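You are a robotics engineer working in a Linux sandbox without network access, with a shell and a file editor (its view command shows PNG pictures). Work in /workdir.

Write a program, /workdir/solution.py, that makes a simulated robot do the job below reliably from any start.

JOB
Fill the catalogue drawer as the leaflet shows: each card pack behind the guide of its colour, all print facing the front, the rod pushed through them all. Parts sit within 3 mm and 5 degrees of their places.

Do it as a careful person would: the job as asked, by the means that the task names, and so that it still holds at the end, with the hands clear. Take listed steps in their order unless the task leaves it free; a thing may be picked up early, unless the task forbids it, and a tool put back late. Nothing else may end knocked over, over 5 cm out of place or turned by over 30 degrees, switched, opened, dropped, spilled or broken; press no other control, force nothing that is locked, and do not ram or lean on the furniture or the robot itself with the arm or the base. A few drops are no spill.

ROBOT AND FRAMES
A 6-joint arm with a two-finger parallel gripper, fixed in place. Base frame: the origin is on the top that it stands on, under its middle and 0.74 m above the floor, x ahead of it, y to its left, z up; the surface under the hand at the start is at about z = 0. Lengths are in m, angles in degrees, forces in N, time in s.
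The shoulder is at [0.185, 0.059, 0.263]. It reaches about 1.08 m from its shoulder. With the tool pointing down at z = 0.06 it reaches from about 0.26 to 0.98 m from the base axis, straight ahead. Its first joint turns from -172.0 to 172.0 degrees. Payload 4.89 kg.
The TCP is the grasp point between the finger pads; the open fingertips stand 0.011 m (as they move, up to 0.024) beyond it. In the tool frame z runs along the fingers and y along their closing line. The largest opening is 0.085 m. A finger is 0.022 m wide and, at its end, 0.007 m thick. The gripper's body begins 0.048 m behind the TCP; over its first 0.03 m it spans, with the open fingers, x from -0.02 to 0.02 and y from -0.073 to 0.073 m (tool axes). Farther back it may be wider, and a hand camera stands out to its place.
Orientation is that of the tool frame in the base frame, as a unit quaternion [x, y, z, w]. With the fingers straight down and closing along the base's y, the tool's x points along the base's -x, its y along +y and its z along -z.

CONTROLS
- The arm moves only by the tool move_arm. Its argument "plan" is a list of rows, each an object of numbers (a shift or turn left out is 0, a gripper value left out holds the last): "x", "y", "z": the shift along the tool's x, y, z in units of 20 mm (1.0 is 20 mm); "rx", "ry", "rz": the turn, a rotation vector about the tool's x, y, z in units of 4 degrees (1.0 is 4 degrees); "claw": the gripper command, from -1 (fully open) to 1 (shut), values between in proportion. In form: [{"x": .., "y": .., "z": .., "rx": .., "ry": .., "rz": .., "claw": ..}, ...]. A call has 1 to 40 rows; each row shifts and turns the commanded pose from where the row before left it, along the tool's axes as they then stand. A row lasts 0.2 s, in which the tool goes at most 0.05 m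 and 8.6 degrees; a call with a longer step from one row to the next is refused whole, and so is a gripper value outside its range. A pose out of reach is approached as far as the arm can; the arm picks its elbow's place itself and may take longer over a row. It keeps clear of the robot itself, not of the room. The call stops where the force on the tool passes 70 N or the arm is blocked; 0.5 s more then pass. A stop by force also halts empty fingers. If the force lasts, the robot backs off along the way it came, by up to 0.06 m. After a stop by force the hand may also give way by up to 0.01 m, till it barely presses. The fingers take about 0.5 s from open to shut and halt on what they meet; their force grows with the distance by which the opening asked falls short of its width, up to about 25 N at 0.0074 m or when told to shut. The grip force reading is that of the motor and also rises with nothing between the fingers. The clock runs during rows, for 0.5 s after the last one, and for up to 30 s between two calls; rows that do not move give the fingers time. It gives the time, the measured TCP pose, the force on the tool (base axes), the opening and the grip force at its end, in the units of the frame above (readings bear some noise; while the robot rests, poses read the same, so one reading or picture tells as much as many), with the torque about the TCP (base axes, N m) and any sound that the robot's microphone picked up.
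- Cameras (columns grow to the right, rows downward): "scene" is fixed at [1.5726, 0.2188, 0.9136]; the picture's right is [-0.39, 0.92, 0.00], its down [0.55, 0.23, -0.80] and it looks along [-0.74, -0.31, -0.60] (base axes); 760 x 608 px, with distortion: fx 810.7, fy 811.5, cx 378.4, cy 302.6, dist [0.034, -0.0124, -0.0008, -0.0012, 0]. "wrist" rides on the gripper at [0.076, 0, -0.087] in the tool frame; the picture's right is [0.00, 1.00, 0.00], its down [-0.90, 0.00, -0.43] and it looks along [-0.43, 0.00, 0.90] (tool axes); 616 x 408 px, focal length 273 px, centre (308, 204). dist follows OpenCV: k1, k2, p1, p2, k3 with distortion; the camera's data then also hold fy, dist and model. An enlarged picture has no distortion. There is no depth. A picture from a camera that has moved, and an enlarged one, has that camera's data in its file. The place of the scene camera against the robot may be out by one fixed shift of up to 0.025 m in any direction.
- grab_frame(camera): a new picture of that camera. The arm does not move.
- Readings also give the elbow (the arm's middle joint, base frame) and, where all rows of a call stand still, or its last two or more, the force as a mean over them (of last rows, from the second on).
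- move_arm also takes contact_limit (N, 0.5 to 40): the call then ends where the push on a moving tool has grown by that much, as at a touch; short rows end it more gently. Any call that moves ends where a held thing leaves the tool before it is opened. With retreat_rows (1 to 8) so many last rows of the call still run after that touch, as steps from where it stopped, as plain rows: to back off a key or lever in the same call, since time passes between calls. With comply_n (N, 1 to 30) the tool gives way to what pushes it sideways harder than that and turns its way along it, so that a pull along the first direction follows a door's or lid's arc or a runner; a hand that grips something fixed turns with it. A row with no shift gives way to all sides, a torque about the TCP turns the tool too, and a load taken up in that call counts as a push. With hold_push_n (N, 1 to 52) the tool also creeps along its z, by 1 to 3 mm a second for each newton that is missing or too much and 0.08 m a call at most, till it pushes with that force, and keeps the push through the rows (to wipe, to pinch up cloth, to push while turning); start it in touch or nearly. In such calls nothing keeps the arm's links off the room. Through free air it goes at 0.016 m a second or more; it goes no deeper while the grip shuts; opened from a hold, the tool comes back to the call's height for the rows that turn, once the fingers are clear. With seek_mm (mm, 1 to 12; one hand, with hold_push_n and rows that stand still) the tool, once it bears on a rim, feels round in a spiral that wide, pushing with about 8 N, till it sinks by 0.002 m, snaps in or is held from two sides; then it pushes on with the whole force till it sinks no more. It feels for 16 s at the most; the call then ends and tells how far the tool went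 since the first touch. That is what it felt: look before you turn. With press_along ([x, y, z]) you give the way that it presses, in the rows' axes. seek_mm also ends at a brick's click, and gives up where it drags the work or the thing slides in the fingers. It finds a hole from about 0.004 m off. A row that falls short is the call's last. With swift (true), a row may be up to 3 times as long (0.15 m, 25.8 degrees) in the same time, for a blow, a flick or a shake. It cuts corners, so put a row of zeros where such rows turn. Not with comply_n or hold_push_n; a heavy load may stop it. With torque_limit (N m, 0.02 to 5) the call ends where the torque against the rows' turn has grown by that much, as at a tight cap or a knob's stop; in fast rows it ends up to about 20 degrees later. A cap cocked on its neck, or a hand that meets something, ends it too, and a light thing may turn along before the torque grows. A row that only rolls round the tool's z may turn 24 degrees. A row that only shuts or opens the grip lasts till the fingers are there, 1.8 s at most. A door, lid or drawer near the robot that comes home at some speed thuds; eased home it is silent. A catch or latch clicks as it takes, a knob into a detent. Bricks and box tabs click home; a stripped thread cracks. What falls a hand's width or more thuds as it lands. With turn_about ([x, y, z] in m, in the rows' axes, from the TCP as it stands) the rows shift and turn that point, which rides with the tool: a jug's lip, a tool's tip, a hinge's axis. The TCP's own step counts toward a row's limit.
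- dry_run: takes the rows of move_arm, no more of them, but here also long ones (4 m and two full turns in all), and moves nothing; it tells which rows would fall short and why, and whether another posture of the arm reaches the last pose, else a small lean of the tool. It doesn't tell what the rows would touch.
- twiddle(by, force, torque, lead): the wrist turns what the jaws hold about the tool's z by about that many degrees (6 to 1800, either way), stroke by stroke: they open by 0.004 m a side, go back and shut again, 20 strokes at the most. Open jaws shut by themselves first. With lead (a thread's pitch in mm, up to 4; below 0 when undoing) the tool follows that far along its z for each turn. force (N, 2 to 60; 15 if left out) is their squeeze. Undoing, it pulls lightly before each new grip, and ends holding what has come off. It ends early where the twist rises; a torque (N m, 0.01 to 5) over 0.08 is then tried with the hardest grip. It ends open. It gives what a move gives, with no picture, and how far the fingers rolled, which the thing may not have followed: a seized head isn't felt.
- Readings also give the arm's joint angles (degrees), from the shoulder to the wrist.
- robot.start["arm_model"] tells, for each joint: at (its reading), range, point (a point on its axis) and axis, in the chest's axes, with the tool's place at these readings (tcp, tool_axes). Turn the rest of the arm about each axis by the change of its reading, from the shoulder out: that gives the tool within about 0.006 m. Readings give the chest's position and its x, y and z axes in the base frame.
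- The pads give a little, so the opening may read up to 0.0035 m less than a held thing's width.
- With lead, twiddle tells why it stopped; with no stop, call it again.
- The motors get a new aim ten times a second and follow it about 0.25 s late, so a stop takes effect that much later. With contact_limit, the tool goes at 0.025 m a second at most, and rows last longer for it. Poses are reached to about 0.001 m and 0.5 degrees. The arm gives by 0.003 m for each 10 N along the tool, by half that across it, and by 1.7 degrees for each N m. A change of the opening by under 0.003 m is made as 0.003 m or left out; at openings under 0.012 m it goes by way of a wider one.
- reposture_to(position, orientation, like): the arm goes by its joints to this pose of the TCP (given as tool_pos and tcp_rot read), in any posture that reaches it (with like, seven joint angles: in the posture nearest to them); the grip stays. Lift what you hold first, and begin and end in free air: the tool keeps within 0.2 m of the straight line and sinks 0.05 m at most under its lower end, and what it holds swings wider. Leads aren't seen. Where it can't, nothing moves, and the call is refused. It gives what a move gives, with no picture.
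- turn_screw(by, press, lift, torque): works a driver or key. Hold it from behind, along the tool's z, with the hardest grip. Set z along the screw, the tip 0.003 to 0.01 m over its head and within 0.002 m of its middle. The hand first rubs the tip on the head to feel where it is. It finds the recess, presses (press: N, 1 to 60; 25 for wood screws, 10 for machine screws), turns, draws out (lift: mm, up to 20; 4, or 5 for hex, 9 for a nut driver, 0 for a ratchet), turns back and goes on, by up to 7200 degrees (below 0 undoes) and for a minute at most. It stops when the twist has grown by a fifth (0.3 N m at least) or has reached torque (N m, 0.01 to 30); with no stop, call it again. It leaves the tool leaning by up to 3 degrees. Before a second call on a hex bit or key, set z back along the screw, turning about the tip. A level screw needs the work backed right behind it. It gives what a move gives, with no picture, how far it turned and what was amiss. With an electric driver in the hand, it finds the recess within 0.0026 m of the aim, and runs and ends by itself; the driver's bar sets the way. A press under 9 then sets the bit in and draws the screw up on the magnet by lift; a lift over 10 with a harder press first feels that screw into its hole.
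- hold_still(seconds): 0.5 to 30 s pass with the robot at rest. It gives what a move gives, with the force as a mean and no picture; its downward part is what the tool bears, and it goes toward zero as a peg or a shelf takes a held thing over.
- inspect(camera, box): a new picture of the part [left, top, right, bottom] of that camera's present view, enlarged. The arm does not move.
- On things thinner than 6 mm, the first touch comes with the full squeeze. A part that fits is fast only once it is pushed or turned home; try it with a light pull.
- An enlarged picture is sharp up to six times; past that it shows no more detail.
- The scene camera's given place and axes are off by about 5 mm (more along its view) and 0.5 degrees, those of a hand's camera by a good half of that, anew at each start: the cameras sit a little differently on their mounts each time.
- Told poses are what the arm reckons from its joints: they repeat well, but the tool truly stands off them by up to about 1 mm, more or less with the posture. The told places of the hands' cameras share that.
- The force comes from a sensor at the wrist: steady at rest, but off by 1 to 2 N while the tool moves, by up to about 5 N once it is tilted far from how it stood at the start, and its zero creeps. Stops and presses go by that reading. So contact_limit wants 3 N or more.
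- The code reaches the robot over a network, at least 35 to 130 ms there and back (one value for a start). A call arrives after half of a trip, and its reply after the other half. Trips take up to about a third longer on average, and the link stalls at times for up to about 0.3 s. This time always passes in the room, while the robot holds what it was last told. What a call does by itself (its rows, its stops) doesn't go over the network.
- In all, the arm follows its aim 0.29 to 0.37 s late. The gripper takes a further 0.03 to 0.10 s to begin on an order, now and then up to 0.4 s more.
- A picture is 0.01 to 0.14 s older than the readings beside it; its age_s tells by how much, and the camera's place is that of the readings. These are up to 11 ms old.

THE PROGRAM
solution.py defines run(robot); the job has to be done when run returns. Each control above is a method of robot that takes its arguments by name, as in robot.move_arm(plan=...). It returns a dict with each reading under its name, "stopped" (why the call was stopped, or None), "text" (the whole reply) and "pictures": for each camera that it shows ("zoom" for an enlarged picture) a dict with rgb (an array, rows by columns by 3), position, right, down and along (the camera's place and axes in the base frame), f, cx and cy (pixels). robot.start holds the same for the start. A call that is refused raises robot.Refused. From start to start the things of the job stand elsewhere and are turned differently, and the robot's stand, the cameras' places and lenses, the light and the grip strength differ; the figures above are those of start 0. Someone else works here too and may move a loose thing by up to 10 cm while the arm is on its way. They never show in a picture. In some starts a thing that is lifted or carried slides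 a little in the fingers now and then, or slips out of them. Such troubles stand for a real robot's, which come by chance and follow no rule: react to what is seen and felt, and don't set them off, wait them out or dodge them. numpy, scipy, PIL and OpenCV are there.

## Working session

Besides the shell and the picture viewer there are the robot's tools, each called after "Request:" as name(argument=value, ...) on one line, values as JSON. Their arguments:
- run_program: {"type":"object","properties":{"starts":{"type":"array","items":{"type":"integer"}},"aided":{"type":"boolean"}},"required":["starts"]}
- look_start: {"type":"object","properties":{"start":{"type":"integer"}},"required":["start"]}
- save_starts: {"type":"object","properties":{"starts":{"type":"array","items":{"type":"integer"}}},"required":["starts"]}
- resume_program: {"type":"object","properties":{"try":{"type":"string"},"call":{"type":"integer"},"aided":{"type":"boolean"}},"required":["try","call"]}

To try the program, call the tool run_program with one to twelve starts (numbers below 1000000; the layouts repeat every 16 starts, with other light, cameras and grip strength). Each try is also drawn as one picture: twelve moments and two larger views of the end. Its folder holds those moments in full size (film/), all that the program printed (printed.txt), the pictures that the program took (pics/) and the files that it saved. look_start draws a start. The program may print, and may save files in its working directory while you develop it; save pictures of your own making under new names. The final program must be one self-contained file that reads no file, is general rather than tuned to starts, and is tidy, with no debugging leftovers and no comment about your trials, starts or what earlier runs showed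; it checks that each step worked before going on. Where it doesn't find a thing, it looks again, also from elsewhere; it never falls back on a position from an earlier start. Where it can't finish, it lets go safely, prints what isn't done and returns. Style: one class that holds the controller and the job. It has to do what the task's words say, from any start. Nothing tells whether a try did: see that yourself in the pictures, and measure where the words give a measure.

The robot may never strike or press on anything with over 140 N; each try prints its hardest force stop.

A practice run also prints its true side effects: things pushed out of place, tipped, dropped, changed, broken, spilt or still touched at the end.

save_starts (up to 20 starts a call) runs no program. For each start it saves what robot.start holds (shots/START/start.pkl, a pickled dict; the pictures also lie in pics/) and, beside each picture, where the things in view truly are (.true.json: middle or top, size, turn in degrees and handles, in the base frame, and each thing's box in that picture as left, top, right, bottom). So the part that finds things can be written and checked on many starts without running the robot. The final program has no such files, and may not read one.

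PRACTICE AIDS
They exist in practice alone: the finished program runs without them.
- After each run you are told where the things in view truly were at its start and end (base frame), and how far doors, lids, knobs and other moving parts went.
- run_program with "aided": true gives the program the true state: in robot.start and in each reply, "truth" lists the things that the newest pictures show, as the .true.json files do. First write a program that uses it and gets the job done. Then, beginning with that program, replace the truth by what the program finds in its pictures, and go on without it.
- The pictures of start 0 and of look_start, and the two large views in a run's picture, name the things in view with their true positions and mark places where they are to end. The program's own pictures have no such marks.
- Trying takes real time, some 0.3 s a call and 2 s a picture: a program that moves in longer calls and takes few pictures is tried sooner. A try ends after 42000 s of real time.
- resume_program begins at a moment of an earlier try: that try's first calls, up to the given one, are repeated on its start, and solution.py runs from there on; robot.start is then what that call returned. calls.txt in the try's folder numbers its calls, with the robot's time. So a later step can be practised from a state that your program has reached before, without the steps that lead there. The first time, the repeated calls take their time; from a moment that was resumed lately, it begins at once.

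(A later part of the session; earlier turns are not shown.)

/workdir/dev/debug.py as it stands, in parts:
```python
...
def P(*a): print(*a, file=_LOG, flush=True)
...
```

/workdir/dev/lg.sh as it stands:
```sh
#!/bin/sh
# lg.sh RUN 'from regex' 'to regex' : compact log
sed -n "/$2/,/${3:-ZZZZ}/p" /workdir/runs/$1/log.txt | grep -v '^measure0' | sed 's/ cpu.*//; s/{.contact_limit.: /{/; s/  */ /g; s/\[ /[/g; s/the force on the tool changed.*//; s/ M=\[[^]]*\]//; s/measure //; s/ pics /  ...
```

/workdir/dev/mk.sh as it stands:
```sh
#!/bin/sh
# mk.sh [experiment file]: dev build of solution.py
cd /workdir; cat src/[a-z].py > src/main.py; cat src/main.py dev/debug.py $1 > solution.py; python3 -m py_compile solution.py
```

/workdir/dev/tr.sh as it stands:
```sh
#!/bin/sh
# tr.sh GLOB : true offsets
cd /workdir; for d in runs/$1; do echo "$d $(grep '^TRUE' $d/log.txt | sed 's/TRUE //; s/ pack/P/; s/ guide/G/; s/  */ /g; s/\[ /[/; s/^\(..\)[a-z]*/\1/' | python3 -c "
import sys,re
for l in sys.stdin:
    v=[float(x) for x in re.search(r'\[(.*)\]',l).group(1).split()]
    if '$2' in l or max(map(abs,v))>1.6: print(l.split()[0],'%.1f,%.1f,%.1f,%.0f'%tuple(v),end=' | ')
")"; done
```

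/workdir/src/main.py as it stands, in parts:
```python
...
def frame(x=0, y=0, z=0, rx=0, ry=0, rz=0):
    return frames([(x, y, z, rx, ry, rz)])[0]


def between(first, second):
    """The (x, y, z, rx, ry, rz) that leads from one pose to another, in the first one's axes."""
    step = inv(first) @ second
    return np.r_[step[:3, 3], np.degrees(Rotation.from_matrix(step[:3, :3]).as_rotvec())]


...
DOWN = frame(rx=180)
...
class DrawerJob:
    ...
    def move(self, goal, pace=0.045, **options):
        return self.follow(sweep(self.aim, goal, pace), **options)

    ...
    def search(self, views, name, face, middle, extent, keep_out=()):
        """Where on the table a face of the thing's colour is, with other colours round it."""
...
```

```bash
cd /workdir; dev/tr.sh '024*' P; dev/lg.sh 024_start32 '> start_rod' | grep -v "^drawer" | cut -c1-140
```

```text
runs/024_start32 ro 0.8,1.0,-2.0,-0 | orP 0.1,-0.0,-0.0,-0 | whP 0.1,-0.0,-0.0,-0 | blP 1.0,1.0,-0.0,-0 | yeP -0.0,4.0,-0.0,-0 | piP -1.1,4.0,-0.0,-0 | grP -0.1,2.0,-0.0,-0 | 
runs/024_start34 ro 158.0,-0.4,-4.0,-1 | orP -1.2,1.1,0.0,0 | whP -1.0,-0.1,0.0,0 | blP 0.5,1.2,0.0,0 | yeP 0.6,-0.1,0.0,0 | piP 1.5,-0.0,0.0,0 | grP 1.1,0.7,0.0,0 | 
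runs/024_start35 ro 1.2,-0.8,-2.0,-0 | orP -0.5,0.4,0.0,-0 | whP -0.2,-2.1,0.0,-0 | blP 1.1,-1.7,0.0,-0 | yeP -1.4,2.3,0.0,-0 | piP -1.0,3.0,0.0,-0 | grP -1.9,3.1,0.0,1 | 
runs/024_start38 ro 0.6,0.4,-2.0,-1 | orP -0.7,0.5,0.0,-1 | whP -0.8,-0.1,0.0,-1 | blP 1.4,1.6,0.0,0 | yeP 0.9,4.2,0.0,-1 | piP 0.4,4.6,0.0,-1 | grP 1.2,2.2,0.0,0 | 
runs/024_start39 ro 168.4,-237.6,3.0,9 | orP 1.2,0.0,0.0,0 | whP -181.2,106.5,-6.0,-65 | blP 108.4,369.2,-6.0,-110 | yeP 96.8,222.9,-6.0,-81 | piP -193.9,397.3,-6.0,-86 | grP 0.3,315.1,-6.0,-73 | orG 71.5,-309.2,10.5,-105 | whG 80.6,-436.0,-1.5,-105 | blG 22.3,-388.1,-1.5,-105 | yeG 120.6,-215.2,-1.5,-105 | piG 60.3,-166.4,-1.5,-105 | grG 51.4,-296.6,-1.5,-105 | 
runs/024_start40 ro 1.2,0.8,-2.0,0 | orP 0.5,1.1,0.0,0 | whP 0.1,0.4,0.0,-1 | blP 1.7,-0.8,0.0,-1 | yeP 1.1,1.7,0.0,0 | piP 0.4,4.1,0.0,-1 | grP -1.5,0.6,0.0,-1 | orG 1.6,-0.0,-0.5,-1 | 
runs/024_start42 ro 0.3,0.4,-2.0,-0 | orP -0.2,0.1,-0.0,-0 | whP 0.6,0.2,-0.0,-0 | blP 0.1,0.9,-0.0,-0 | yeP -1.1,3.4,-0.0,-0 | piP -0.4,3.5,-0.0,-0 | grP -1.4,2.9,-0.0,1 | 
runs/024_start43 ro 0.8,0.3,-2.0,-0 | orP -0.1,-0.9,0.0,-0 | whP 0.9,1.1,0.0,-0 | blP 1.1,0.1,0.0,-0 | yeP 0.1,3.0,0.0,-0 | piP 0.4,-1.0,0.0,-0 | grP -0.6,0.9,0.0,-0 | 
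> start_rod [] (after call 329)
> take_rod [] (after call 329)
> locate_rod [] (after call 329)
 #330 t=550 move 4 p=[333.9 -71.5 147.9] w=6.1 F=[0.9, -0.2, 1.0] 
 #332 t=555 move 22 p=[357.5 -31.3 148.4] w=6.1 F=[0.8, 0.3, -0.2] 
cradle [331, 333] match 0.84 moved [4.19 -1.49 -0.08 -0.01 -0.03 0.21] ERR [-0.2 -0.3 -0.1] yaw 0.6 tilt 0
rod [331, 333] match 0.88 moved [-0.41 0.62 0.57 -0. -0.11 -0.03] ERR [-0.4 -0.3 1.1] yaw 0.6 tilt 15
rod [331, 333] match 0.40 moved [0. -0.55 0.74 0. 0.05 -0.2 ] ERR [-39.8 8.4 1.2] yaw -179.6 tilt 15
> clear_way [] (after call 333)
> locate_drawer [] (after call 333)
 #334 t=557 move 6 p=[456.5 -166.2 217.4] w=6.1 F=[0.4, 0.6, 0.4] 
 #336 t=563 move 24 p=[535. -266. 217.6] w=6.1 F=[0.4, 0.6, 0.4] 
> pick ['rod'] (after call 337)
 #338 t=567 move 1 p=[535. -265.9 217.6] w=14.8 F=[0.5, 0.7, 0.7] 
 #339 t=575 move 34 p=[351. -52.6 80.5] w=14.8 F=[0.9, 0.2, 0.5] 
rod [340] match 0.81 moved [-2.27 -0.41 -0.37 0. 0.17 0.02] ERR [2. -0.4 0.6] yaw 0.6 tilt 15
 #341 t=578 move 9 {4} p=[353.1 -52.8 40.5] w=14.8 F=[0.7, 0.1, 0.4] 
 #342 t=579 move 1 p=[353.2 -52.8 40.5] w=4.3 F=[1.2, 0.4, 2.3] 
 #343 t=581 move 5 p=[352.9 -52.6 65.5] w=4.3 F=[-0.4, 0.4, -0.6] 
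 #344 t=582 move 3 p=[353.2 -52.6 90. ] w=4.3 F=[0.5, 0.0, -0.9] 
> show_rod [] (after call 344)
 #345 t=587 move 19 p=[494.7 -215.6 157.4] w=4.3 F=[0.6, 0.5, 0.4] 
rod [346, 347] match 0.93 moved [1.71 -0.78 -0.01 -0. 0.21 0.06] ERR [-0.4 -0.6 0.7] yaw 0.3 tilt 15
HOLD rod tool in part [1.85 0.78 -17.71 0. -5.21 0.06] vs seat [-9.04 1.97 120.82 -0.23 -0.24 113.27]
 #349 t=592 move 16 p=[245.4 -246.6 160.2] w=4.3 F=[1.4, 0.1, -0.3] 
 #350 t=599 move 31 {4} p=[245.9 -216.3 35.8] w=4.3 F=[0.5, -0.3, -0.8] 
> enter_hole [] (after call 351)
 #352 t=603 move 17 {6} p=[272.5 -216.6 35.3] w=4.3 F=[0.6, 1.2, -0.5] 
 feel True vs seat [215.21 -0.24 -1.51 0.1 -0.15 0.09]
 #353 t=608 move 23 {8} p=[335.3 -216. 36.4] w=4.3 F=[-0.5, 2.3, -0.3] 
 feel True vs seat [152.41 -0.74 -0.38 0.1 -0.15 0.09]
> release [] (after call 353)
 #354 t=610 move 1 p=[335.3 -216.5 36.5] w=7.9 F=[0.2, 0.0, 0.8] 
 #355 t=612 move 5 p=[334.9 -216.4 61.3] w=7.9 F=[0.4, 0.4, -0.3] 
 #356 t=614 move 8 p=[335.1 -216.4 200.2] w=7.9 F=[1.1, 0.6, 0.4] 
> push_rod_home [] (after call 356)
> push_knob [] (after call 356)
 #357 t=615 move 1 p=[335.1 -216.4 200.2] w=0.0 F=[1.0, 0.5, 0.5] 
 #358 t=621 move 27 p=[188.9 -216.3 58.9] w=0.0 F=[0.6, 0.5, 0.3] 
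 #359 t=623 move 5 {4} p=[188.9 -216.4 33.2] w=0.0 F=[0.7, 0.2, 0.3] 
 #360 t=626 move 33 {10} p=[214.9 -216.4 33.4] w=0.0 F=[0.9, -0.1, -0.1] stopped in row 9: 
 #361 t=627 move 2 p=[206.5 -216.3 33.2] w=0.0 F=[0.8, 0.6, -1.1] 
 #362 t=628 move 5 p=[206.5 -216.3 57.6] w=0.0 F=[1.1, 0.2, -0.4] 
 #363 t=630 move 5 p=[206.2 -216.3 133.4] w=0.0 F=[0.5, 0.0, -0.7] 
! push_knob: RuntimeError("the rod doesn't go all the way in")
! push_rod_home: RuntimeError("the rod doesn't go all the way in")
 #365 t=632 move 6 p=[206.5 -216.3 229.4] w=0.0 F=[0.9, -0.2, -0.5] 
> push_rod_home [] (after call 365)
> push_knob [] (after call 365)
 #366 t=633 move 1 p=[206.5 -216.3 229.3] w=0.0 F=[1.0, -0.1, -0.6] 
 #367 t=635 move 5 p=[207.3 -215.9 58.1] w=0.0 F=[0.5, 0.0, -0.2] 
 #368 t=637 move 5 {4} p=[206.7 -216. 32.8] w=0.0 F=[0.9, 0.4, 0.2] 
 #369 t=640 move 30 {10} p=[249.4 -216.2 33.2] w=0.0 F=[0.8, 0.9, 0.2] stopped in row 13: 
 #370 t=641 move 2 p=[240.8 -216.5 33.2] w=0.0 F=[1.0, -0.2, -0.4] 
 #371 t=643 move 5 p=[241.1 -216.3 58. ] w=0.0 F=[1.2, 0.3, -0.7] 
 #372 t=644 move 5 p=[241.3 -216.7 133.4] w=0.0 F=[0.9, 0.3, -0.4] 
! push_knob: RuntimeError("the rod doesn't go all the way in")
! push_rod_home: RuntimeError("the rod doesn't go all the way in")
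 #374 t=646 move 6 p=[241.1 -216.3 229.8] w=0.0 F=[1.0, 0.2, -0.9] 
> push_rod_home [] (after call 374)
> push_knob [] (after call 374)
 #375 t=648 move 1 p=[241.1 -216.4 229.7] w=0.0 F=[0.8, 0.5, -0.9] 
 #376 t=649 move 5 p=[240.8 -216.1 58.8] w=0.0 F=[1.2, 0.8, 0.2] 
 #377 t=651 move 5 {4} p=[241.1 -216.4 34.3] w=0.0 F=[1.0, 0.5, 0.6] 
 #378 t=657 move 26 {10} p=[313.5 -216.4 34.8] w=0.0 F=[-0.7, 0.8, 0.1] 
 #379 t=658 move 2 p=[306.9 -215.9 34.8] w=0.0 F=[1.1, -0.3, 0.5] 
 #380 t=660 move 5 p=[306.6 -216. 60.4] w=0.0 F=[0.7, -0.1, -0.1] 
 #381 t=662 move 5 p=[306.8 -215.8 134.5] w=0.0 F=[0.6, -0.2, 0.0] 
> push_knob [] (after call 382)
 #383 t=663 move 1 p=[306.8 -215.8 134.4] w=0.0 F=[0.5, 0.0, 0.0] 
 #384 t=668 move 25 p=[306.4 -216.1 60.5] w=0.0 F=[0.3, 0.5, 1.0] 
 #385 t=670 move 5 {4} p=[306.3 -216.2 35. ] w=0.0 F=[0.6, 0.7, 1.3] 
 #386 t=675 move 26 {10} p=[355. -216.3 35. ] w=0.0 F=[-1.0, 0.1, 1.0] stopped in row 22: 
 #387 t=676 move 2 p=[347.2 -216.1 35.1] w=0.0 F=[0.8, 0.7, 0.7] 
 #388 t=678 move 5 p=[347. -215.8 59.5] w=0.0 F=[0.5, 0.2, 0.4] 
 #389 t=680 move 5 p=[346.8 -215.4 134.6] w=0.0 F=[0.8, 0.6, -0.4] 
> check_all [] (after call 390)
> locate_drawer [] (after call 390)
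 #391 t=683 move 13 p=[501.9 -176.3 217.6] w=0.0 F=[0.4, 0.8, 0.8] 
 #393 t=689 move 24 p=[501.6 -254.7 217.6] w=0.0 F=[0.6, 0.6, 0.4] 
 #396 t=692 move 6 p=[342.9 -148.6 163.3] w=0.0 F=[0.7, -0.2, 0.7] 
rod [392, 394, 395, 397] match 0.96 moved [-1.06 -0.24 -2.46 0. 1.37 0.29] ERR [1.7 0.8 -0.5] yaw 0.4 tilt 14
SITS rod True [-1.06 -0.22 -2.56 0. 1.37 0.29]
orange pack [392, 394, 395, 397] match 0.95 moved [0.72 0. -0.07 0.05 -0.24 0.34] ERR [-0.2 -0.9 -0.1] yaw 0.4 tilt 0
SITS orange pack True [0.56 -0.03 -0.08 0.06 -0.23 0.32]
 back ink [nan, nan, nan, nan]
white pack [392, 394, 395, 397] match 0.92 moved [0.33 0.2 0.04 0.18 -0.27 0.05] ERR [-0.1 -0.6 0. ] yaw 0.1 tilt 0
SITS white pack True [0.15 0.09 0.05 0.16 -0.25 0.04]
 back ink [nan, nan, nan, nan]
blue pack [392, 394, 395, 397] match 0.91 moved [1.01 2.24 0.03 1.15 -0.27 0.19] ERR [0.3 -0.3 -0. ] yaw 0.3 tilt 0
SITS blue pack True [0.92 0.77 -0.06 0.07 -0.33 0.23]
 back ink [nan, nan, nan, nan]
yellow pack [392, 394, 395, 397] match 0.95 moved [0.48 2.74 -0.38 -0.47 -0.53 0.38] ERR [-1.1 -0.7 -0.4] yaw 0.5 tilt 0
SITS yellow pack False [0.14 3.05 -0.39 -0.47 -0.53 0.38]
 back ink [nan, nan, nan, nan]
pink pack [392, 394, 395, 397] match 0.95 moved [-0.1 2.86 -0.27 -0.18 -0.36 0.16] ERR [-1.2 -1.2 -0.3] yaw 0.2 tilt 0
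SITS pink pack False [-0.33 2.98 -0.27 -0.18 -0.36 0.16]
 back ink [nan, nan, nan, nan]
green pack [392, 394, 395, 397] match 0.93 moved [0.06 1.52 0.21 -0.41 -0.25 0.2 ] ERR [-0.4 -0.5 0.2] yaw 0.3 tilt 0
SITS green pack True [-0.11 1.79 0.2 -0.41 -0.25 0.2 ]
 back ink [nan, nan, nan, nan]
orange guide [392, 394, 395, 397] match 0.88 moved [1.14 0.5 0.15 0.61 -0.17 0.13] ERR [0.3 -0.4 0.6] yaw 0.2 tilt 0
SITS orange guide True [0.44 -0.13 0.16 0.39 -0.2 0.14]
 back ink [nan, nan, 0.01, nan]
white guide [392, 394, 395, 397] match 0.90 moved [0.3 1.81 -2.12 0.34 -0.32 0.18] ERR [-0.1 -0.5 -1.7] yaw 0.3 tilt 0
SITS white guide True [0.21 1.3 0.41 0.87 -0.25 0.16]
 back ink [nan, nan, 0.01, nan]
blue guide [392, 394, 395, 397] match 0.92 moved [1.18 1.64 -2.15 0.33 -0.42 0.35] ERR [-0.3 -0.4 -1.7] yaw 0.4 tilt 0
SITS blue guide True [0.83 1.37 -2.15 0.33 -0.42 0.35]
 back ink [nan, nan, 0.03, nan]
yellow guide [392, 394, 395, 397] match 0.90 moved [-0.27 0.25 -2.58 -0.04 -0.4 0.23] ERR [-0.4 -1. -2.1] yaw 0.3 tilt 0
SITS yellow guide True [-0.6 0.28 -2.58 -0.04 -0.4 0.23]
 back ink [nan, nan, 0.02, nan]
pink guide [392, 394, 395, 397] match 0.88 moved [0.62 0.55 0.11 0.05 -0.16 0.04] ERR [-0.1 -1.1 0.6] yaw 0.1 tilt 0
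SITS pink guide True [0.4 0.33 -0.06 0.13 -0.1 -0.05]
 back ink [nan, nan, 0.01, nan]
green guide [392, 394, 395, 397] match 0.87 moved [0.77 -0.49 0.48 -0.56 -0.29 0.17] ERR [-0.7 -1.2 1. ] yaw 0.3 tilt 0
SITS green guide True [0.51 -0.02 0.41 -0.51 -0.39 0.18]
 back ink [0.05, 0.08, 0.03, nan]
TRUE rod [0.8 0.99 -2. -0.08]
TRUE orange pack [0.14 -0. -0. -0.08]
TRUE white pack [0.09 -0. -0. -0.08]
TRUE blue pack [1.04 1. -0. -0.08]
TRUE yellow pack [-0. 4. -0. -0.08]
TRUE pink pack [-1.05 4. -0. -0.08]
TRUE green pack [-0.1 2. -0. -0.08]
TRUE orange guide [1.11 -0.5 -0.5 -0.08]
TRUE white guide [0.07 1.5 -0.5 -0.08]
TRUE blue guide [1.02 1.5 -0.5 -0.08]
TRUE yellow guide [-1.03 0.5 -0.5 -0.08]
TRUE pink guide [-0.08 0.5 -0.5 -0.08]
TRUE green guide [-0.13 0.5 -0.5 -0.08]
WORST pink pack [-1.05 4. -0. -0.08] yaw 0.08
```

```bash
cd /workdir && dev/tr.sh '019*' P; for r in 42 43; do dev/lg.sh 024_start$r '> start_rod' | grep -v "^drawer" | grep -B7 -E "^! (pick|push_knob|locate_rod|release|take_rod|turn_d)" | cut -c1-150; echo; done; grep -B4 "held back" runs/024_start43/log.txt | head -5 | cut -c1-400; grep -B3 "SITS rod" runs/024_start35/log.txt runs/024_start42/log.txt | cut -c1-200
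```

```text
runs/019_start25 
 #327 t=550 move 8 p=[451. -324.2 217.6] w=6.0 F=[-0.1, 0.2, 0.0] 
 #329 t=556 move 24 p=[444.3 -408.3 217.9] w=6.0 F=[0.8, 0.1, 0.1] 
> pick ['rod'] (after call 330)
 #331 t=559 move 1 p=[444.3 -408.2 218. ] w=14.9 F=[0.8, -0.3, 0.0] 
 #332 t=567 move 34 p=[299.9 -128.3 80.8] w=14.9 F=[0.6, -1.2, 0.0] 
rod [333] match 0.59 moved [-1.75 -0.71 -0.23 -0. 0.1 -0.08] ERR [1.6 -0. 0.3] yaw -0.5 tilt 15
rod [333] match 0.59 moved [5.14 -0.96 0.01 -0. -0.41 -0.25] ERR [-4.9 2.4 0.5] yaw -0.7 tilt 15
! pick: RuntimeError("the rod isn't where it was")
! take_rod: RuntimeError("the rod isn't where it was")
--
 #362 t=640 move 1 p=[270.7 -299.1 200.7] w=0.0 F=[0.4, -0.9, -0.4] 
 #363 t=647 move 29 p=[135.2 -247.2 55.3] w=0.0 F=[0.5, -2.1, 0.1] 
 #364 t=649 move 5 {4} p=[135.1 -247.1 30.2] w=0.0 F=[0.2, -2.0, 0.2] 
 #365 t=653 move 35 {10} p=[188.4 -267.1 30.7] w=0.0 F=[-0.5, -1.7, 0.8] stopped in row 17: 
 #366 t=654 move 2 p=[180.2 -263.7 29.8] w=0.0 F=[0.6, -2.4, 0.0] 
 #367 t=656 move 5 p=[180.3 -263.7 54.4] w=0.0 F=[0.4, -2.0, -0.3] 
 #368 t=657 move 5 p=[180.7 -264.1 129.7] w=0.0 F=[0.3, -2.0, -0.4] 
! push_knob: RuntimeError("the rod doesn't go all the way in")

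 #351 t=632 move 6 p=[166.4 -350.2 59.3] w=0.0 F=[0.7, 0.2, -0.7] 
 #352 t=634 move 5 {4} p=[165.9 -349.7 34.7] w=0.0 F=[0.0, -0.3, -0.5] 
 #353 t=642 move 40 {10} p=[286.4 -354.1 34.5] w=0.0 F=[-6.8, 0.9, 0.4] 
 #354 t=644 move 4 {10} p=[288.8 -354. 34.7] w=0.0 F=[-9.8, -0.2, 0.7] 
 #355 t=645 move 2 p=[279.1 -353.5 34.6] w=0.0 F=[0.4, -0.3, -1.4] 
 #356 t=647 move 5 p=[278.8 -353.7 59.6] w=0.0 F=[0.2, -0.2, -0.7] 
 #357 t=648 move 5 p=[279.1 -353.6 134.6] w=0.0 F=[0.3, -0.4, -0.8] 
! push_knob: RuntimeError("the rod isn't where it was")

  #146 t=267 move 9 {'contact_limit': 4} p=[  70.3 -405.4  109.1] w=13.2 F=[0.1, -0.3, 0.0] M=[0.03, 0.01, -0.01]   
  #147 t=268 move 1  p=[  70.3 -405.4  109.1] w=2.9 F=[0.3, -0.2, -0.1] M=[0.02, 0.0, -0.01]   
  #148 t=270 move 5  p=[  70.4 -405.4  133.8] w=2.9 F=[0.3, -0.6, -1.0] M=[0.07, 0.01, -0.01]   
  #149 t=271 move 7  p=[  70.5 -405.7  155.6] w=2.9 F=[0.0, -0.2, -0.5] M=[0.01, -0.02, -0.03]   out of reach, approached as far as the arm can: row 2 (row 2: the arm would meet the robot's body; short by 0.013 m and 0.0 degrees)
! file_part: RuntimeError('the hand is held back')
runs/024_start35/log.txt-  #405 t=712 move 7  p=[ 296.6 -450.3  163.4] w=0.0 F=[0.6, 0.7, -0.2] M=[-0.12, 0.08, 0.0]   
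runs/024_start35/log.txt-measure0 rod pics [401, 403, 404, 406] match 0.80 moved [-0.9  -1.05 -2.58 -0.    1.46  0.38] ERR [ 1.7  1.6 -0.6] yaw 0.4 tilt 15 cpu 0.0
runs/024_start35/log.txt-measure rod pics [401, 403, 404, 406] match 0.98 moved [-0.89 -1.1  -2.62  0.    1.43  0.41] ERR [ 1.7  1.7 -0.7] yaw 0.4 tilt 15 cpu 0.0
runs/024_start35/log.txt:SITS rod False [-0.89 -1.07 -2.72  0.    1.43  0.41]
--
runs/024_start42/log.txt-  #392 t=707 move 6  p=[ 317.9 -240.9  164.3] w=0.0 F=[0.6, -0.7, -0.2] M=[0.09, 0.06, -0.03]   
runs/024_start42/log.txt-measure0 rod pics [388, 390, 391, 393] match 0.77 moved [-1.15  0.72 -2.78  0.01  1.49 -0.12] ERR [ 1.5 -1.1 -0.3] yaw -0.0 tilt 15 cpu 0.0
runs/024_start42/log.txt-measure rod pics [388, 390, 391, 393] match 0.96 moved [-1.08  0.54 -2.93  0.    1.52 -0.01] ERR [ 1.5 -0.9 -0.5] yaw 0.1 tilt 15 cpu 0.0
runs/024_start42/log.txt:SITS rod False [-1.08  0.54 -3.04  0.    1.52 -0.01]
```

```bash
cd /workdir && for r in 39 42; do dev/lg.sh 024_start$r '> file_part' | grep -B5 -A1 -m1 "slipped"; done; dev/lg.sh 024_start39 'slipped' | grep -E "orange guide|^ #|^!" | head -30;  dev/lg.sh 024_start42 'slipped' | grep -E "yellow guide|^!" | head -8
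```

```text
orange guide [48] match 0.92 moved [0.12 0.81 0. 0.46 -0.07 0.06] ERR [0.6 -1.5 1.3] yaw 0.3 tilt 0
 #49 t=93 move 8 {4} p=[189.2 -435.4 109.2] w=13.2 F=[-0.1, 0.3, 0.5] 
 #50 t=94 move 1 p=[189.2 -435.3 109.2] w=2.7 F=[0.0, 0.6, 0.5] 
 #51 t=96 move 5 p=[189. -434.7 133.4] w=2.7 F=[0.1, 0.0, -0.8] 
 #52 t=98 move 7 p=[189.2 -434.3 216.8] w=0.0 F=[0.1, 0.0, -0.3] stopped in row 6: the held thing left the tool; the commanded pose is now the measure
! file_part: RuntimeError('the orange guide slipped out of the fingers')
 #53 t=99 move 6 p=[189.1 -434.1 311.9] w=0.0 F=[0.0, 0.2, -0.7] 
 #190 t=321 move 22 p=[143.6 -450. 148.7] w=13.6 F=[0.7, -0.2, 0.0] 
yellow guide [191] match 0.85 moved [0.07 1.67 -0.04 0.21 -0.06 0.9 ] ERR [0.4 -0. 1.3] yaw -0.1 tilt 0
 #192 t=324 move 7 {4} p=[145.2 -451.3 109.1] w=13.2 F=[0.7, -0.5, 0.5] 
 #193 t=325 move 1 p=[145.2 -451.2 109.2] w=2.7 F=[0.5, -0.3, 0.5] 
 #194 t=326 move 5 p=[144.5 -451.2 133.9] w=0.0 F=[0.3, -0.4, 0.0] stopped in row 5: the held thing left the tool; the commanded pose is now the measu
! file_part: RuntimeError('the yellow guide slipped out of the fingers')
 #195 t=328 move 7 p=[144.6 -450.9 253.4] w=0.0 F=[0.6, -0.6, -0.3] 
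! file_part: RuntimeError('the orange guide slipped out of the fingers')
 #53 t=99 move 6 p=[189.1 -434.1 311.9] w=0.0 F=[0.0, 0.2, -0.7] 
> file_part ['orange guide'] (after call 53)
> locate_guide ['orange guide'] (after call 53)
 #54 t=102 move 11 p=[157.5 -479.5 244.7] w=0.0 F=[0.0, 0.8, 0.0] 
 #56 t=108 move 22 p=[167.5 -378.5 244.3] w=0.0 F=[-0.2, -0.5, 0.1] 
orange guide [55, 57] match 0.29 moved [-7.43 1.85 -0.08 -1.22 -0.19 0.22] ERR [-3.8 -16.7 -12.1] yaw -179.5 tilt 27
orange guide [55, 57] match 0.28 moved [7.38 -2.05 -0.13 0.99 0.28 0.03] ERR [-3.8 -16.6 -12.1] yaw 0.3 tilt 27
orange guide [55, 57] match 0.31 moved [-7.33 2.22 0.65 -1.26 -0.33 0.4 ] ERR [-3.7 -16.3 -11.4] yaw -179.3 tilt 27
orange guide [55, 57] match 0.33 moved [7.19 -5.81 0.29 4.38 0.36 -0.14] ERR [-1.9 -10.3 -11.9] yaw 0.2 tilt 27
GRASP orange guide [42.5 0. 80. ] tilt 0.0 dir 1.0
> pick ['orange guide'] (after call 57)
 #58 t=111 move 1 p=[167.5 -378.6 244.3] w=12.8 F=[-0.3, -0.5, 0.0] 
 #59 t=114 move 13 p=[270.5 -458.9 148.7] w=12.8 F=[-0.1, 0.2, 0.2] 
orange guide [60] match 0.64 moved [-0.11 0.71 0.04 0.59 0.01 -0.5 ] ERR [2.7 -21.2 -12. ] yaw 179.8 tilt 27
orange guide [60] match 0.19 moved [2.89 0.17 -0.53 2.2 0.08 -0.89] ERR [5.1 -23.9 -12.6] yaw 179.4 tilt 27
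 #61 t=117 move 8 {4} p=[270.6 -458.6 108.4] w=12.8 F=[0.0, -0.4, 0.3] 
 #62 t=118 move 1 p=[270.6 -458.6 108.3] w=0.0 F=[0.3, -0.1, 0.2] 
 #63 t=119 move 1 p=[270.6 -458.6 108.3] w=10.1 F=[0.2, -0.3, 0.2] 
! pick: RuntimeError("the orange guide isn't between the fingers")
! file_part: RuntimeError("the orange guide isn't between the fingers")
 #64 t=122 move 8 p=[270.4 -458. 229.8] w=10.1 F=[-0.2, 0.4, -1.2] 
> file_part ['orange guide'] (after call 64)
> locate_guide ['orange guide'] (after call 64)
 #65 t=124 move 9 p=[98.3 -470.3 245.2] w=10.1 F=[0.4, 0.3, 0.2] 
 #67 t=129 move 20 p=[167.3 -378.2 245.7] w=10.1 F=[-0.1, -0.4, -0.1] 
orange guide [66, 68] match 0.23 moved [-0.54 1.49 0.15 -0.48 -0.04 0.11] ERR [2.7 -18.3 -11.9] yaw -179.6 tilt 27
orange guide [66, 68] match 0.25 moved [7.4 -1.73 -0.21 0.18 0.31 0.17] ERR [-4.2 -16.4 -12.2] yaw 0.5 tilt 27
orange guide [66, 68] match 0.29 moved [-7.29 2.15 -0.14 0.08 -0.38 0.44] ERR [-4. -16.2 -12.1] yaw -179.3 tilt 27
orange guide [66, 68] match 0.25 moved [6.93 -8.45 -0.12 2.42 0.58 1.29] ERR [-1.6 -8.2 -12.2] yaw 1.6 tilt 27
! file_part: RuntimeError('the yellow guide slipped out of the fingers')
> file_part ['yellow guide'] (after call 195)
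> locate_guide ['yellow guide'] (after call 195)
yellow guide [197, 199] match 0.47 moved [-1.21 -0.31 0.43 -0.06 -0.21 -0.08] ERR [-0.4 -0.3 0.4] yaw 179.9 tilt 0
yellow guide [197, 199] match 0.91 moved [1.26 0.26 0.61 0. 0.09 -0.11] ERR [-0.3 -0.2 0.6] yaw -0.1 tilt 0
GRASP yellow guide [42.5 0. 80. ] tilt 0.0 dir 1.0
> pick ['yellow guide'] (after call 199)
yellow guide [203] match 0.90 moved [-0.41 -0.05 0.09 -0.16 -0.01 0.11] ERR [0.1 -0.1 0.7] yaw 0.0 tilt 0
```

```bash
cd /workdir && grep -B12 -A6 -m1 "held back" runs/024_start43/log.txt | cut -c1-250; grep -h "out of reach" runs/024*/log.txt | cut -c1-300; grep -E "^#?1(48|49|50) " runs/024_start43/calls.txt
```

```text
> file_part ['blue guide'] (after call 142)
> locate_guide ['blue guide'] (after call 142)
GRASP blue guide [-42.5   0.   80. ] tilt 0.0 dir 1.0
> pick ['blue guide'] (after call 142)
  #143 t=261 move 1  p=[ 464.4 -402.4  199.6] w=13.2 F=[0.0, -0.2, -0.7] M=[0.01, -0.01, -0.03]   
  #144 t=264 move 13  p=[  72.2 -405.5  149.2] w=13.2 F=[-0.1, -0.6, -0.1] M=[0.08, -0.02, 0.0]   
measure0 blue guide pics [145] match 0.93 moved [-0.98 -0.46  0.04 -0.03 -0.02 -0.03] ERR [0.2 0.3 0.6] yaw 0.1 tilt 0 cpu 0.0
measure blue guide pics [145] match 0.99 moved [ 1.8  -0.52 -0.06 -0.07  0.04 -0.02] ERR [-2.6  0.1  0.5] yaw 0.2 tilt 0 cpu 0.0
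  #146 t=267 move 9 {'contact_limit': 4} p=[  70.3 -405.4  109.1] w=13.2 F=[0.1, -0.3, 0.0] M=[0.03, 0.01, -0.01]   
  #147 t=268 move 1  p=[  70.3 -405.4  109.1] w=2.9 F=[0.3, -0.2, -0.1] M=[0.02, 0.0, -0.01]   
  #148 t=270 move 5  p=[  70.4 -405.4  133.8] w=2.9 F=[0.3, -0.6, -1.0] M=[0.07, 0.01, -0.01]   
  #149 t=271 move 7  p=[  70.5 -405.7  155.6] w=2.9 F=[0.0, -0.2, -0.5] M=[0.01, -0.02, -0.03]   out of reach, approached as far as the arm can: row 2 (row 2: the arm would meet the robot's body; short by 0.013 m and 0.0 degrees)
! file_part: RuntimeError('the hand is held back')
  #150 t=272 move 5  p=[  70.6 -405.6  155.4] w=2.9 F=[0.2, -0.4, -0.6] M=[0.04, 0.02, -0.03]   out of reach, approached as far as the arm can: row 1 (row 1: the arm would meet the robot's body; short by 0.019 m and 0.0 degrees)
> file_part ['blue guide'] (after call 150)
  #151 t=280 move 17  p=[ 446.2 -322.9  229.2] w=2.9 F=[-0.2, -0.2, -0.7] M=[0.04, -0.02, -0.01]   
measure0 drawer pics [152, 154] match 0.88 moved [-0.08  0.11  0.1   0.02 -0.02 -0.03] ERR [ 0.3 -0.6  0.1] yaw 0.6 tilt 0 cpu 0.0
measure drawer pics [152, 154] match 0.88 moved [-0.08  0.11  0.1   0.02 -0.02 -0.03] ERR [ 0.3 -0.6  0.1] yaw 0.6 tilt 0 cpu 0.3
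measure0 blue guide pics [152, 153] match 0.88 moved [-1.83  0.12  0.77  0.03 -0.03  0.01] ERR [-0.5  0.4  1.2] yaw -0.4 tilt 0 cpu 0.0
  #94 t=157 move 7  p=[  64.5 -413.5  174.1] w=28.4 F=[0.4, -0.5, 0.0] M=[0.08, 0.03, -0.03]   out of reach, approached as far as the arm can: row 6 (row 6: the arm would meet the robot's body; short by 0.004 m and 1.0 degrees)
  #149 t=271 move 7  p=[  70.5 -405.7  155.6] w=2.9 F=[0.0, -0.2, -0.5] M=[0.01, -0.02, -0.03]   out of reach, approached as far as the arm can: row 2 (row 2: the arm would meet the robot's body; short by 0.013 m and 0.0 degrees)
  #150 t=272 move 5  p=[  70.6 -405.6  155.4] w=2.9 F=[0.2, -0.4, -0.6] M=[0.04, 0.02, -0.03]   out of reach, approached as far as the arm can: row 1 (row 1: the arm would meet the robot's body; short by 0.019 m and 0.0 degrees)
148 270.2 s move_arm
149 271.3 s move_arm
150 272.3 s move_arm
```

```bash
cd /workdir && cat dev/x7.py; cut -c1-200 runs/021_start16/log.txt | head -40; grep -E "^  #9[0-9] " runs/024_start43/log.txt | cut -c1-100;  grep -A6 -E "> pick \['(blue|white) guide" runs/024_start35/log.txt runs/024_start40/log.txt| grep "#" | cut -c1-110 | head -20
```

```text
def experiment(job):
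    r=job.robot.r; out=[]
    job.move(frame(0.45,-0.2,0.33,rz=0)@DOWN)
    def dry(path):
        poses=np.array([job.aim,*path]); rows=[between(a,b)/[.02,.02,.02,4,4,4] for a,b in zip(poses,poses[1:])]
        d=r.dry_run(plan=[dict(zip(("x","y","z","rx","ry","rz"),map(float,w))) for w in rows]); return d
    for az in (0,-20,-40,-55,-70,-90):
      for z in (0.035,0.08,0.15,0.25):
        for tilt,turn in ((0,0),(0,90),(0,-90),(15,0),(30,0)):
            path=[frame(0.06,0,z,rz=az)@frame(x=rr,ry=tilt)@frame(rz=turn)@DOWN for rr in np.arange(0.34,0.13,-0.006)]
            try: d=dry(path)
            except r.Refused as e: d=dict(text=str(e))
            out.append((az,z,tilt,turn,path,d)); P(az,z,tilt,turn,{k:v for k,v in d.items() if k!='pictures'})
    _pickle.dump(out,open('dry.pkl','wb'))
  #1 t=6 move 24  p=[ 450.5 -199.6  329.5] w=85.1 F=[-0.5, -0.3, -0.1] M=[0.05, -0.09, 0.0]  
0 0.035 0 0 {'stopped': None, 'text': "would fall short: row 12, 13, 14, 15, 16, 17, 18, 19, 20, 21, 22, 23, 24, 25, 26, 27, 28, 29, 30, 31, 32, 33, 34, 35 (row 12: the arm would meet the robot's body
0 0.035 0 90 {'stopped': None, 'text': "would fall short: row 12, 13, 14, 15, 16, 17, 18, 19, 20, 21, 22, 23, 24, 25, 26, 27, 28, 29, 30, 31, 32, 33, 34, 35 (row 12: the arm would meet the robot's bod
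0 0.035 0 -90 {'stopped': None, 'text': 'would fall short: row 1, 2, 3, 4, 5, 6, 7, 8, 9, 10, 11, 12, 13, 14, 15, 16, 17, 18, 19, 20, 21, 22, 23, 24, 25, 26, 27, 28, 29, 30, 31, 32, 33, 34, 35 (row 1:
0 0.035 15 0 {'stopped': None, 'text': "would fall short: row 23, 24, 25, 26, 27, 28, 29, 30, 31, 32, 33, 34, 35 (row 23: the arm would meet the robot's body; short by 0.007 m and 0.0 degrees; another
0 0.035 30 0 {'stopped': None, 'text': "would fall short: row 33, 34, 35 (row 33: the arm would meet the robot's body; short by 0.005 m and 0.0 degrees; no clear posture reaches the last pose from her
0 0.08 0 0 {'stopped': None, 'text': "would fall short: row 13, 14, 15, 16, 17, 18, 19, 20, 21, 22, 23, 24, 25, 26, 27, 28, 29, 30, 31, 32, 33, 34, 35 (row 13: the arm would meet the robot's body; sho
0 0.08 0 90 {'stopped': None, 'text': "would fall short: row 13, 14, 15, 16, 17, 18, 19, 20, 21, 22, 23, 24, 25, 26, 27, 28, 29, 30, 31, 32, 33, 34, 35 (row 13: the arm would meet the robot's body; sh
0 0.08 0 -90 {'stopped': None, 'text': 'would fall short: row 1, 2, 3, 4, 5, 6, 7, 8, 9, 10, 11, 12, 13, 14, 15, 16, 17, 18, 19, 20, 21, 22, 23, 24, 25, 26, 27, 28, 29, 30, 31, 32, 33, 34, 35 (row 1: 
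0 0.08 15 0 {'stopped': None, 'text': "would fall short: row 24, 25, 26, 27, 28, 29, 30, 31, 32, 33, 34, 35 (row 24: the arm would meet the robot's body; short by 0.003 m and 0.0 degrees; another post
0 0.08 30 0 {'stopped': None, 'text': "would fall short: row 35 (row 35: the arm would meet the robot's body; short by 0.004 m and 0.0 degrees; no clear posture reaches the last pose from here; it doe
0 0.15 0 0 {'stopped': None, 'text': "would fall short: row 21, 22, 23, 24, 25, 26, 27, 28, 29, 30, 31, 32, 33, 34, 35 (row 21: the arm would meet the robot's body; short by 0.008 m and 0.0 degrees; n
0 0.15 0 90 {'stopped': None, 'text': "would fall short: row 21, 22, 23, 24, 25, 26, 27, 28, 29, 30, 31, 32, 33, 34, 35 (row 21: the arm would meet the robot's body; short by 0.008 m and 0.0 degrees; 
0 0.15 0 -90 {'stopped': None, 'text': 'would fall short: row 1, 2, 3, 4, 5, 6, 7, 8, 9, 10, 11, 12, 13, 14, 15, 16, 17, 18, 19, 20, 21, 22, 23, 24, 25, 26, 27, 28, 29, 30, 31, 32, 33, 34, 35 (row 1: 
0 0.15 15 0 {'stopped': None, 'text': "would fall short: row 33, 34, 35 (row 33: the arm would meet the robot's body; short by 0.004 m and 0.0 degrees; no clear posture reaches the last pose from here
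0 0.15 30 0 {'stopped': None, 'text': 'every row is in reach', 'every row is in reach': '', 'truth': [{'name': 'catalogue drawer', 'centre': [0.495, -0.215, 0.044], 'size': [0.236, 0.154, 0.088], 'yaw
0 0.25 0 0 {'stopped': None, 'text': "would fall short: row 27, 28, 29, 30, 31, 32, 33, 34, 35 (row 27: the arm would meet the robot's body; short by 0.006 m and 0.0 degrees; no clear posture reaches 
0 0.25 0 90 {'stopped': None, 'text': "would fall short: row 27, 28, 29, 30, 31, 32, 33, 34, 35 (row 27: the arm would meet the robot's body; short by 0.004 m and 0.0 degrees; no clear posture reaches
0 0.25 0 -90 {'stopped': None, 'text': 'would fall short: row 1, 2, 3, 4, 5, 6, 7, 8, 9, 10, 11, 12, 13, 14, 15, 16, 17, 18, 19, 20, 21, 22, 23, 24, 25, 26, 27, 28, 29, 30, 31, 32, 33, 34, 35 (row 1: 
0 0.25 15 0 {'stopped': None, 'text': "would fall short: row 32, 33, 34, 35 (row 32: the arm would meet the robot's body; short by 0.007 m and 0.0 degrees; no clear posture reaches the last pose from 
0 0.25 30 0 {'stopped': None, 'text': "would fall short: row 35 (row 35: the arm would meet the robot's body; short by 0.004 m and 0.0 degrees; no clear posture reaches the last pose from here; it doe
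-20 0.035 0 0 {'stopped': None, 'text': "would fall short: row 12, 13, 14, 15, 16, 17, 18, 19, 20, 21, 22, 23, 24, 25, 26, 27, 28, 29, 30, 31, 32, 33, 34, 35 (row 12: the arm would meet the robot's bo
-20 0.035 0 90 {'stopped': None, 'text': "would fall short: row 12, 13, 14, 15, 16, 17, 18, 19, 20, 21, 22, 23, 24, 25, 26, 27, 28, 29, 30, 31, 32, 33, 34, 35 (row 12: the arm would meet the robot's b
-20 0.035 0 -90 {'stopped': None, 'text': 'would fall short: row 1, 2, 3, 4, 5, 6, 7, 8, 9, 10, 11, 12, 13, 14, 15, 16, 17, 18, 19, 20, 21, 22, 23, 24, 25, 26, 27, 28, 29, 30, 31, 32, 33, 34, 35 (row 
-20 0.035 15 0 {'stopped': None, 'text': "would fall short: row 23, 24, 25, 26, 27, 28, 29, 30, 31, 32, 33, 34, 35 (row 23: the arm would meet the robot's body; short by 0.007 m and 0.0 degrees; anoth
-20 0.035 30 0 {'stopped': None, 'text': "would fall short: row 33, 34, 35 (row 33: the arm would meet the robot's body; short by 0.005 m and 0.0 degrees; no clear posture reaches the last pose from h
-20 0.08 0 0 {'stopped': None, 'text': "would fall short: row 13, 14, 15, 16, 17, 18, 19, 20, 21, 22, 23, 24, 25, 26, 27, 28, 29, 30, 31, 32, 33, 34, 35 (row 13: the arm would meet the robot's body; s
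-20 0.08 0 90 {'stopped': None, 'text': "would fall short: row 13, 14, 15, 16, 17, 18, 19, 20, 21, 22, 23, 24, 25, 26, 27, 28, 29, 30, 31, 32, 33, 34, 35 (row 13: the arm would meet the robot's body; 
-20 0.08 0 -90 {'stopped': None, 'text': 'would fall short: row 1, 2, 3, 4, 5, 6, 7, 8, 9, 10, 11, 12, 13, 14, 15, 16, 17, 18, 19, 20, 21, 22, 23, 24, 25, 26, 27, 28, 29, 30, 31, 32, 33, 34, 35 (row 1
-20 0.08 15 0 {'stopped': None, 'text': "would fall short: row 24, 25, 26, 27, 28, 29, 30, 31, 32, 33, 34, 35 (row 24: the arm would meet the robot's body; short by 0.004 m and 0.0 degrees; another po
-20 0.08 30 0 {'stopped': None, 'text': "would fall short: row 35 (row 35: the arm would meet the robot's body; short by 0.005 m and 0.0 degrees; no clear posture reaches the last pose from here; it d
-20 0.15 0 0 {'stopped': None, 'text': "would fall short: row 21, 22, 23, 24, 25, 26, 27, 28, 29, 30, 31, 32, 33, 34, 35 (row 21: the arm would meet the robot's body; short by 0.008 m and 0.0 degrees;
-20 0.15 0 90 {'stopped': None, 'text': "would fall short: row 21, 22, 23, 24, 25, 26, 27, 28, 29, 30, 31, 32, 33, 34, 35 (row 21: the arm would meet the robot's body; short by 0.008 m and 0.0 degrees
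-20 0.15 0 -90 {'stopped': None, 'text': 'would fall short: row 1, 2, 3, 4, 5, 6, 7, 8, 9, 10, 11, 12, 13, 14, 15, 16, 17, 18, 19, 20, 21, 22, 23, 24, 25, 26, 27, 28, 29, 30, 31, 32, 33, 34, 35 (row 1
-20 0.15 15 0 {'stopped': None, 'text': "would fall short: row 33, 34, 35 (row 33: the arm would meet the robot's body; short by 0.004 m and 0.0 degrees; no clear posture reaches the last pose from he
-20 0.15 30 0 {'stopped': None, 'text': 'every row is in reach', 'every row is in reach': '', 'truth': [{'name': 'catalogue drawer', 'centre': [0.495, -0.215, 0.044], 'size': [0.236, 0.154, 0.088], 'y
-20 0.25 0 0 {'stopped': None, 'text': "would fall short: row 27, 28, 29, 30, 31, 32, 33, 34, 35 (row 27: the arm would meet the robot's body; short by 0.006 m and 0.0 degrees; no clear posture reache
-20 0.25 0 90 {'stopped': None, 'text': "would fall short: row 27, 28, 29, 30, 31, 32, 33, 34, 35 (row 27: the arm would meet the robot's body; short by 0.004 m and 0.0 degrees; no clear posture reach
-20 0.25 0 -90 {'stopped': None, 'text': 'would fall short: row 1, 2, 3, 4, 5, 6, 7, 8, 9, 10, 11, 12, 13, 14, 15, 16, 17, 18, 19, 20, 21, 22, 23, 24, 25, 26, 27, 28, 29, 30, 31, 32, 33, 34, 35 (row 1
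-20 0.25 15 0 {'stopped': None, 'text': "would fall short: row 32, 33, 34, 35 (row 32: the arm would meet the robot's body; short by 0.007 m and 0.0 degrees; no clear posture reaches the last pose fro
  #92 t=175 move 19  p=[  81.4 -403.9  173.7] w=28.3 F=[0.0, 0.0, -0.5] M=[0.0, -0.01, 0.0]   
  #94 t=178 move 9  p=[ 115.6 -566.7  174. ] w=28.3 F=[-0.1, -0.1, -0.4] M=[0.01, 0.0, 0.0]   
  #97 t=179 move 1  p=[ 115.5 -566.6  174. ] w=13.2 F=[-0.6, 0.2, -0.4] M=[-0.04, -0.06, 0.0]   
  #98 t=181 move 4  p=[  33.8 -467.8  149.3] w=13.2 F=[0.1, -0.5, 0.4] M=[0.06, 0.02, 0.0]   
runs/024_start35/log.txt-  #119 t=200 move 1  p=[ 101.9 -451.3  174.4] w=13.2 F=[-0.2, 0.7, -0.1] M=[-0.1, 0.0
runs/024_start35/log.txt-  #120 t=201 move 5  p=[  27.5 -352.7  148.3] w=13.2 F=[-0.7, -1.0, -0.8] M=[0.15, -0
runs/024_start35/log.txt-  #122 t=204 move 7 {'contact_limit': 4} p=[  27.8 -352.   108.6] w=13.2 F=[-0.5, -0.
runs/024_start35/log.txt-  #123 t=205 move 1  p=[  27.8 -352.1  108.7] w=2.8 F=[-0.6, -1.4, -0.4] M=[0.05, -0.
runs/024_start35/log.txt-  #165 t=278 move 1  p=[ 469.1 -317.5  199.7] w=13.2 F=[-0.4, -0.3, 0.0] M=[0.04, -0.
runs/024_start35/log.txt-  #166 t=281 move 15  p=[  61.9 -291.6  149.6] w=13.2 F=[0.1, 0.0, -1.0] M=[0.02, 0.0
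runs/024_start35/log.txt-  #168 t=284 move 7 {'contact_limit': 4} p=[  62.4 -291.5  110. ] w=13.2 F=[-0.4, -0.
runs/024_start35/log.txt-  #169 t=285 move 1  p=[  62.6 -291.3  110.2] w=2.8 F=[-0.3, 0.5, 0.6] M=[0.17, -0.14
runs/024_start40/log.txt-  #97 t=164 move 1  p=[  74.6 -241.2  175.9] w=13.7 F=[0.6, 0.2, -0.2] M=[-0.02, 0.08
runs/024_start40/log.txt-  #98 t=166 move 8  p=[  13.9 -359.7  147.7] w=13.7 F=[1.2, 0.6, 0.3] M=[-0.09, 0.12,
runs/024_start40/log.txt-  #100 t=169 move 7 {'contact_limit': 4} p=[  13.9 -360.   108.5] w=13.7 F=[1.1, -0.7
runs/024_start40/log.txt-  #101 t=170 move 1  p=[  14.  -360.   108.5] w=3.2 F=[1.6, -0.4, 1.9] M=[0.11, 0.05,
runs/024_start40/log.txt-  #143 t=247 move 1  p=[ 468.1 -376.6  200.7] w=13.7 F=[0.4, 0.0, 0.2] M=[0.0, 0.06, 
runs/024_start40/log.txt-  #144 t=251 move 16  p=[  47.8 -298.4  149.9] w=13.7 F=[1.3, -0.2, 0.2] M=[0.03, 0.1
runs/024_start40/log.txt-  #146 t=254 move 8 {'contact_limit': 4} p=[  48.5 -298.6  109.8] w=13.7 F=[1.0, 0.3,
runs/024_start40/log.txt-  #147 t=255 move 1  p=[  48.6 -298.4  109.9] w=2.9 F=[1.0, 0.9, 0.6] M=[0.07, 0.05, 
```

View /workdir/runs/024_start43/film.png

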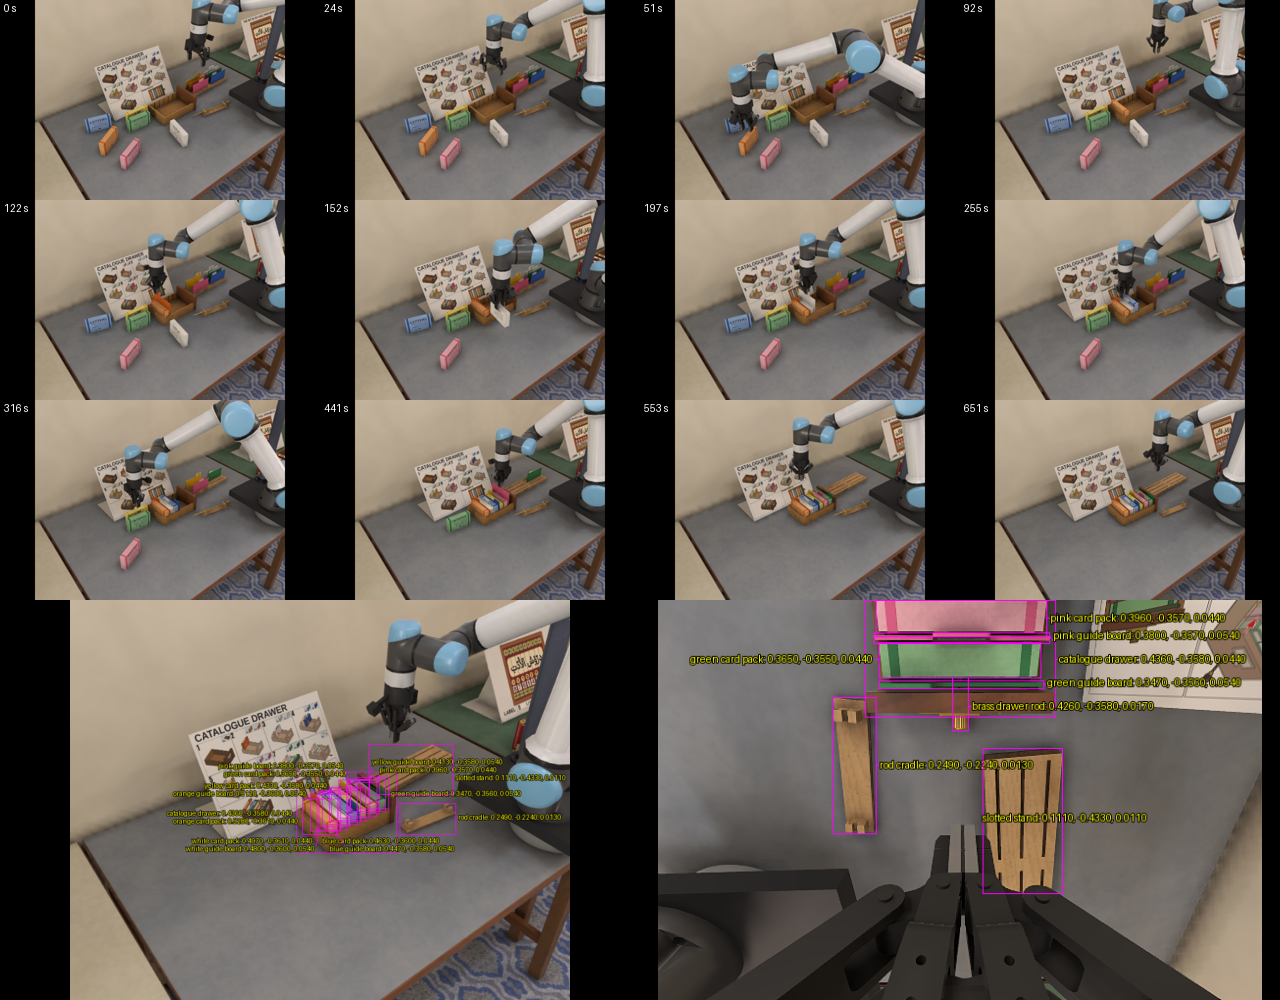

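```bash
cd /workdir && cat > dev/x8.py <<'E'
def experiment(job):
    import re
    r=job.robot.r; out=[]
    job.move(frame(0.25,-0.35,0.25,rz=180)@DOWN)
    def dry(path):
        poses=np.array([job.aim,*path]); rows=[between(a,b)/[.02,.02,.02,4,4,4] for a,b in zip(poses,poses[1:])]
        return r.dry_run(plan=[dict(zip(("x","y","z","rx","ry","rz"),map(float,w))) for w in rows])
    xs=np.arange(0.2,-0.11,-0.008)
    for z in (0.06,0.11,0.16,0.23,0.33):
      line=[]
      for y in (-.24,-.29,-.35,-.4,-.45,-.5,-.56):
        path=[frame(x,y,z,rz=180)@DOWN for x in xs]
        d=dry(path); m=re.search(r'short: row ([\d, ]+)',d['text']); bad=[int(k)-1 for k in m.group(1).split(',')] if m else []
        out.append((path,bad)); line.append(f"{xs[bad[0]]*1e3:.0f}..{xs[bad[-1]]*1e3:.0f}" if bad else '-')
      P(z,line)
    _pickle.dump(out,open('dry.pkl','wb'))
E
dev/mk.sh dev/x8.py
```

```text
(no output)
```

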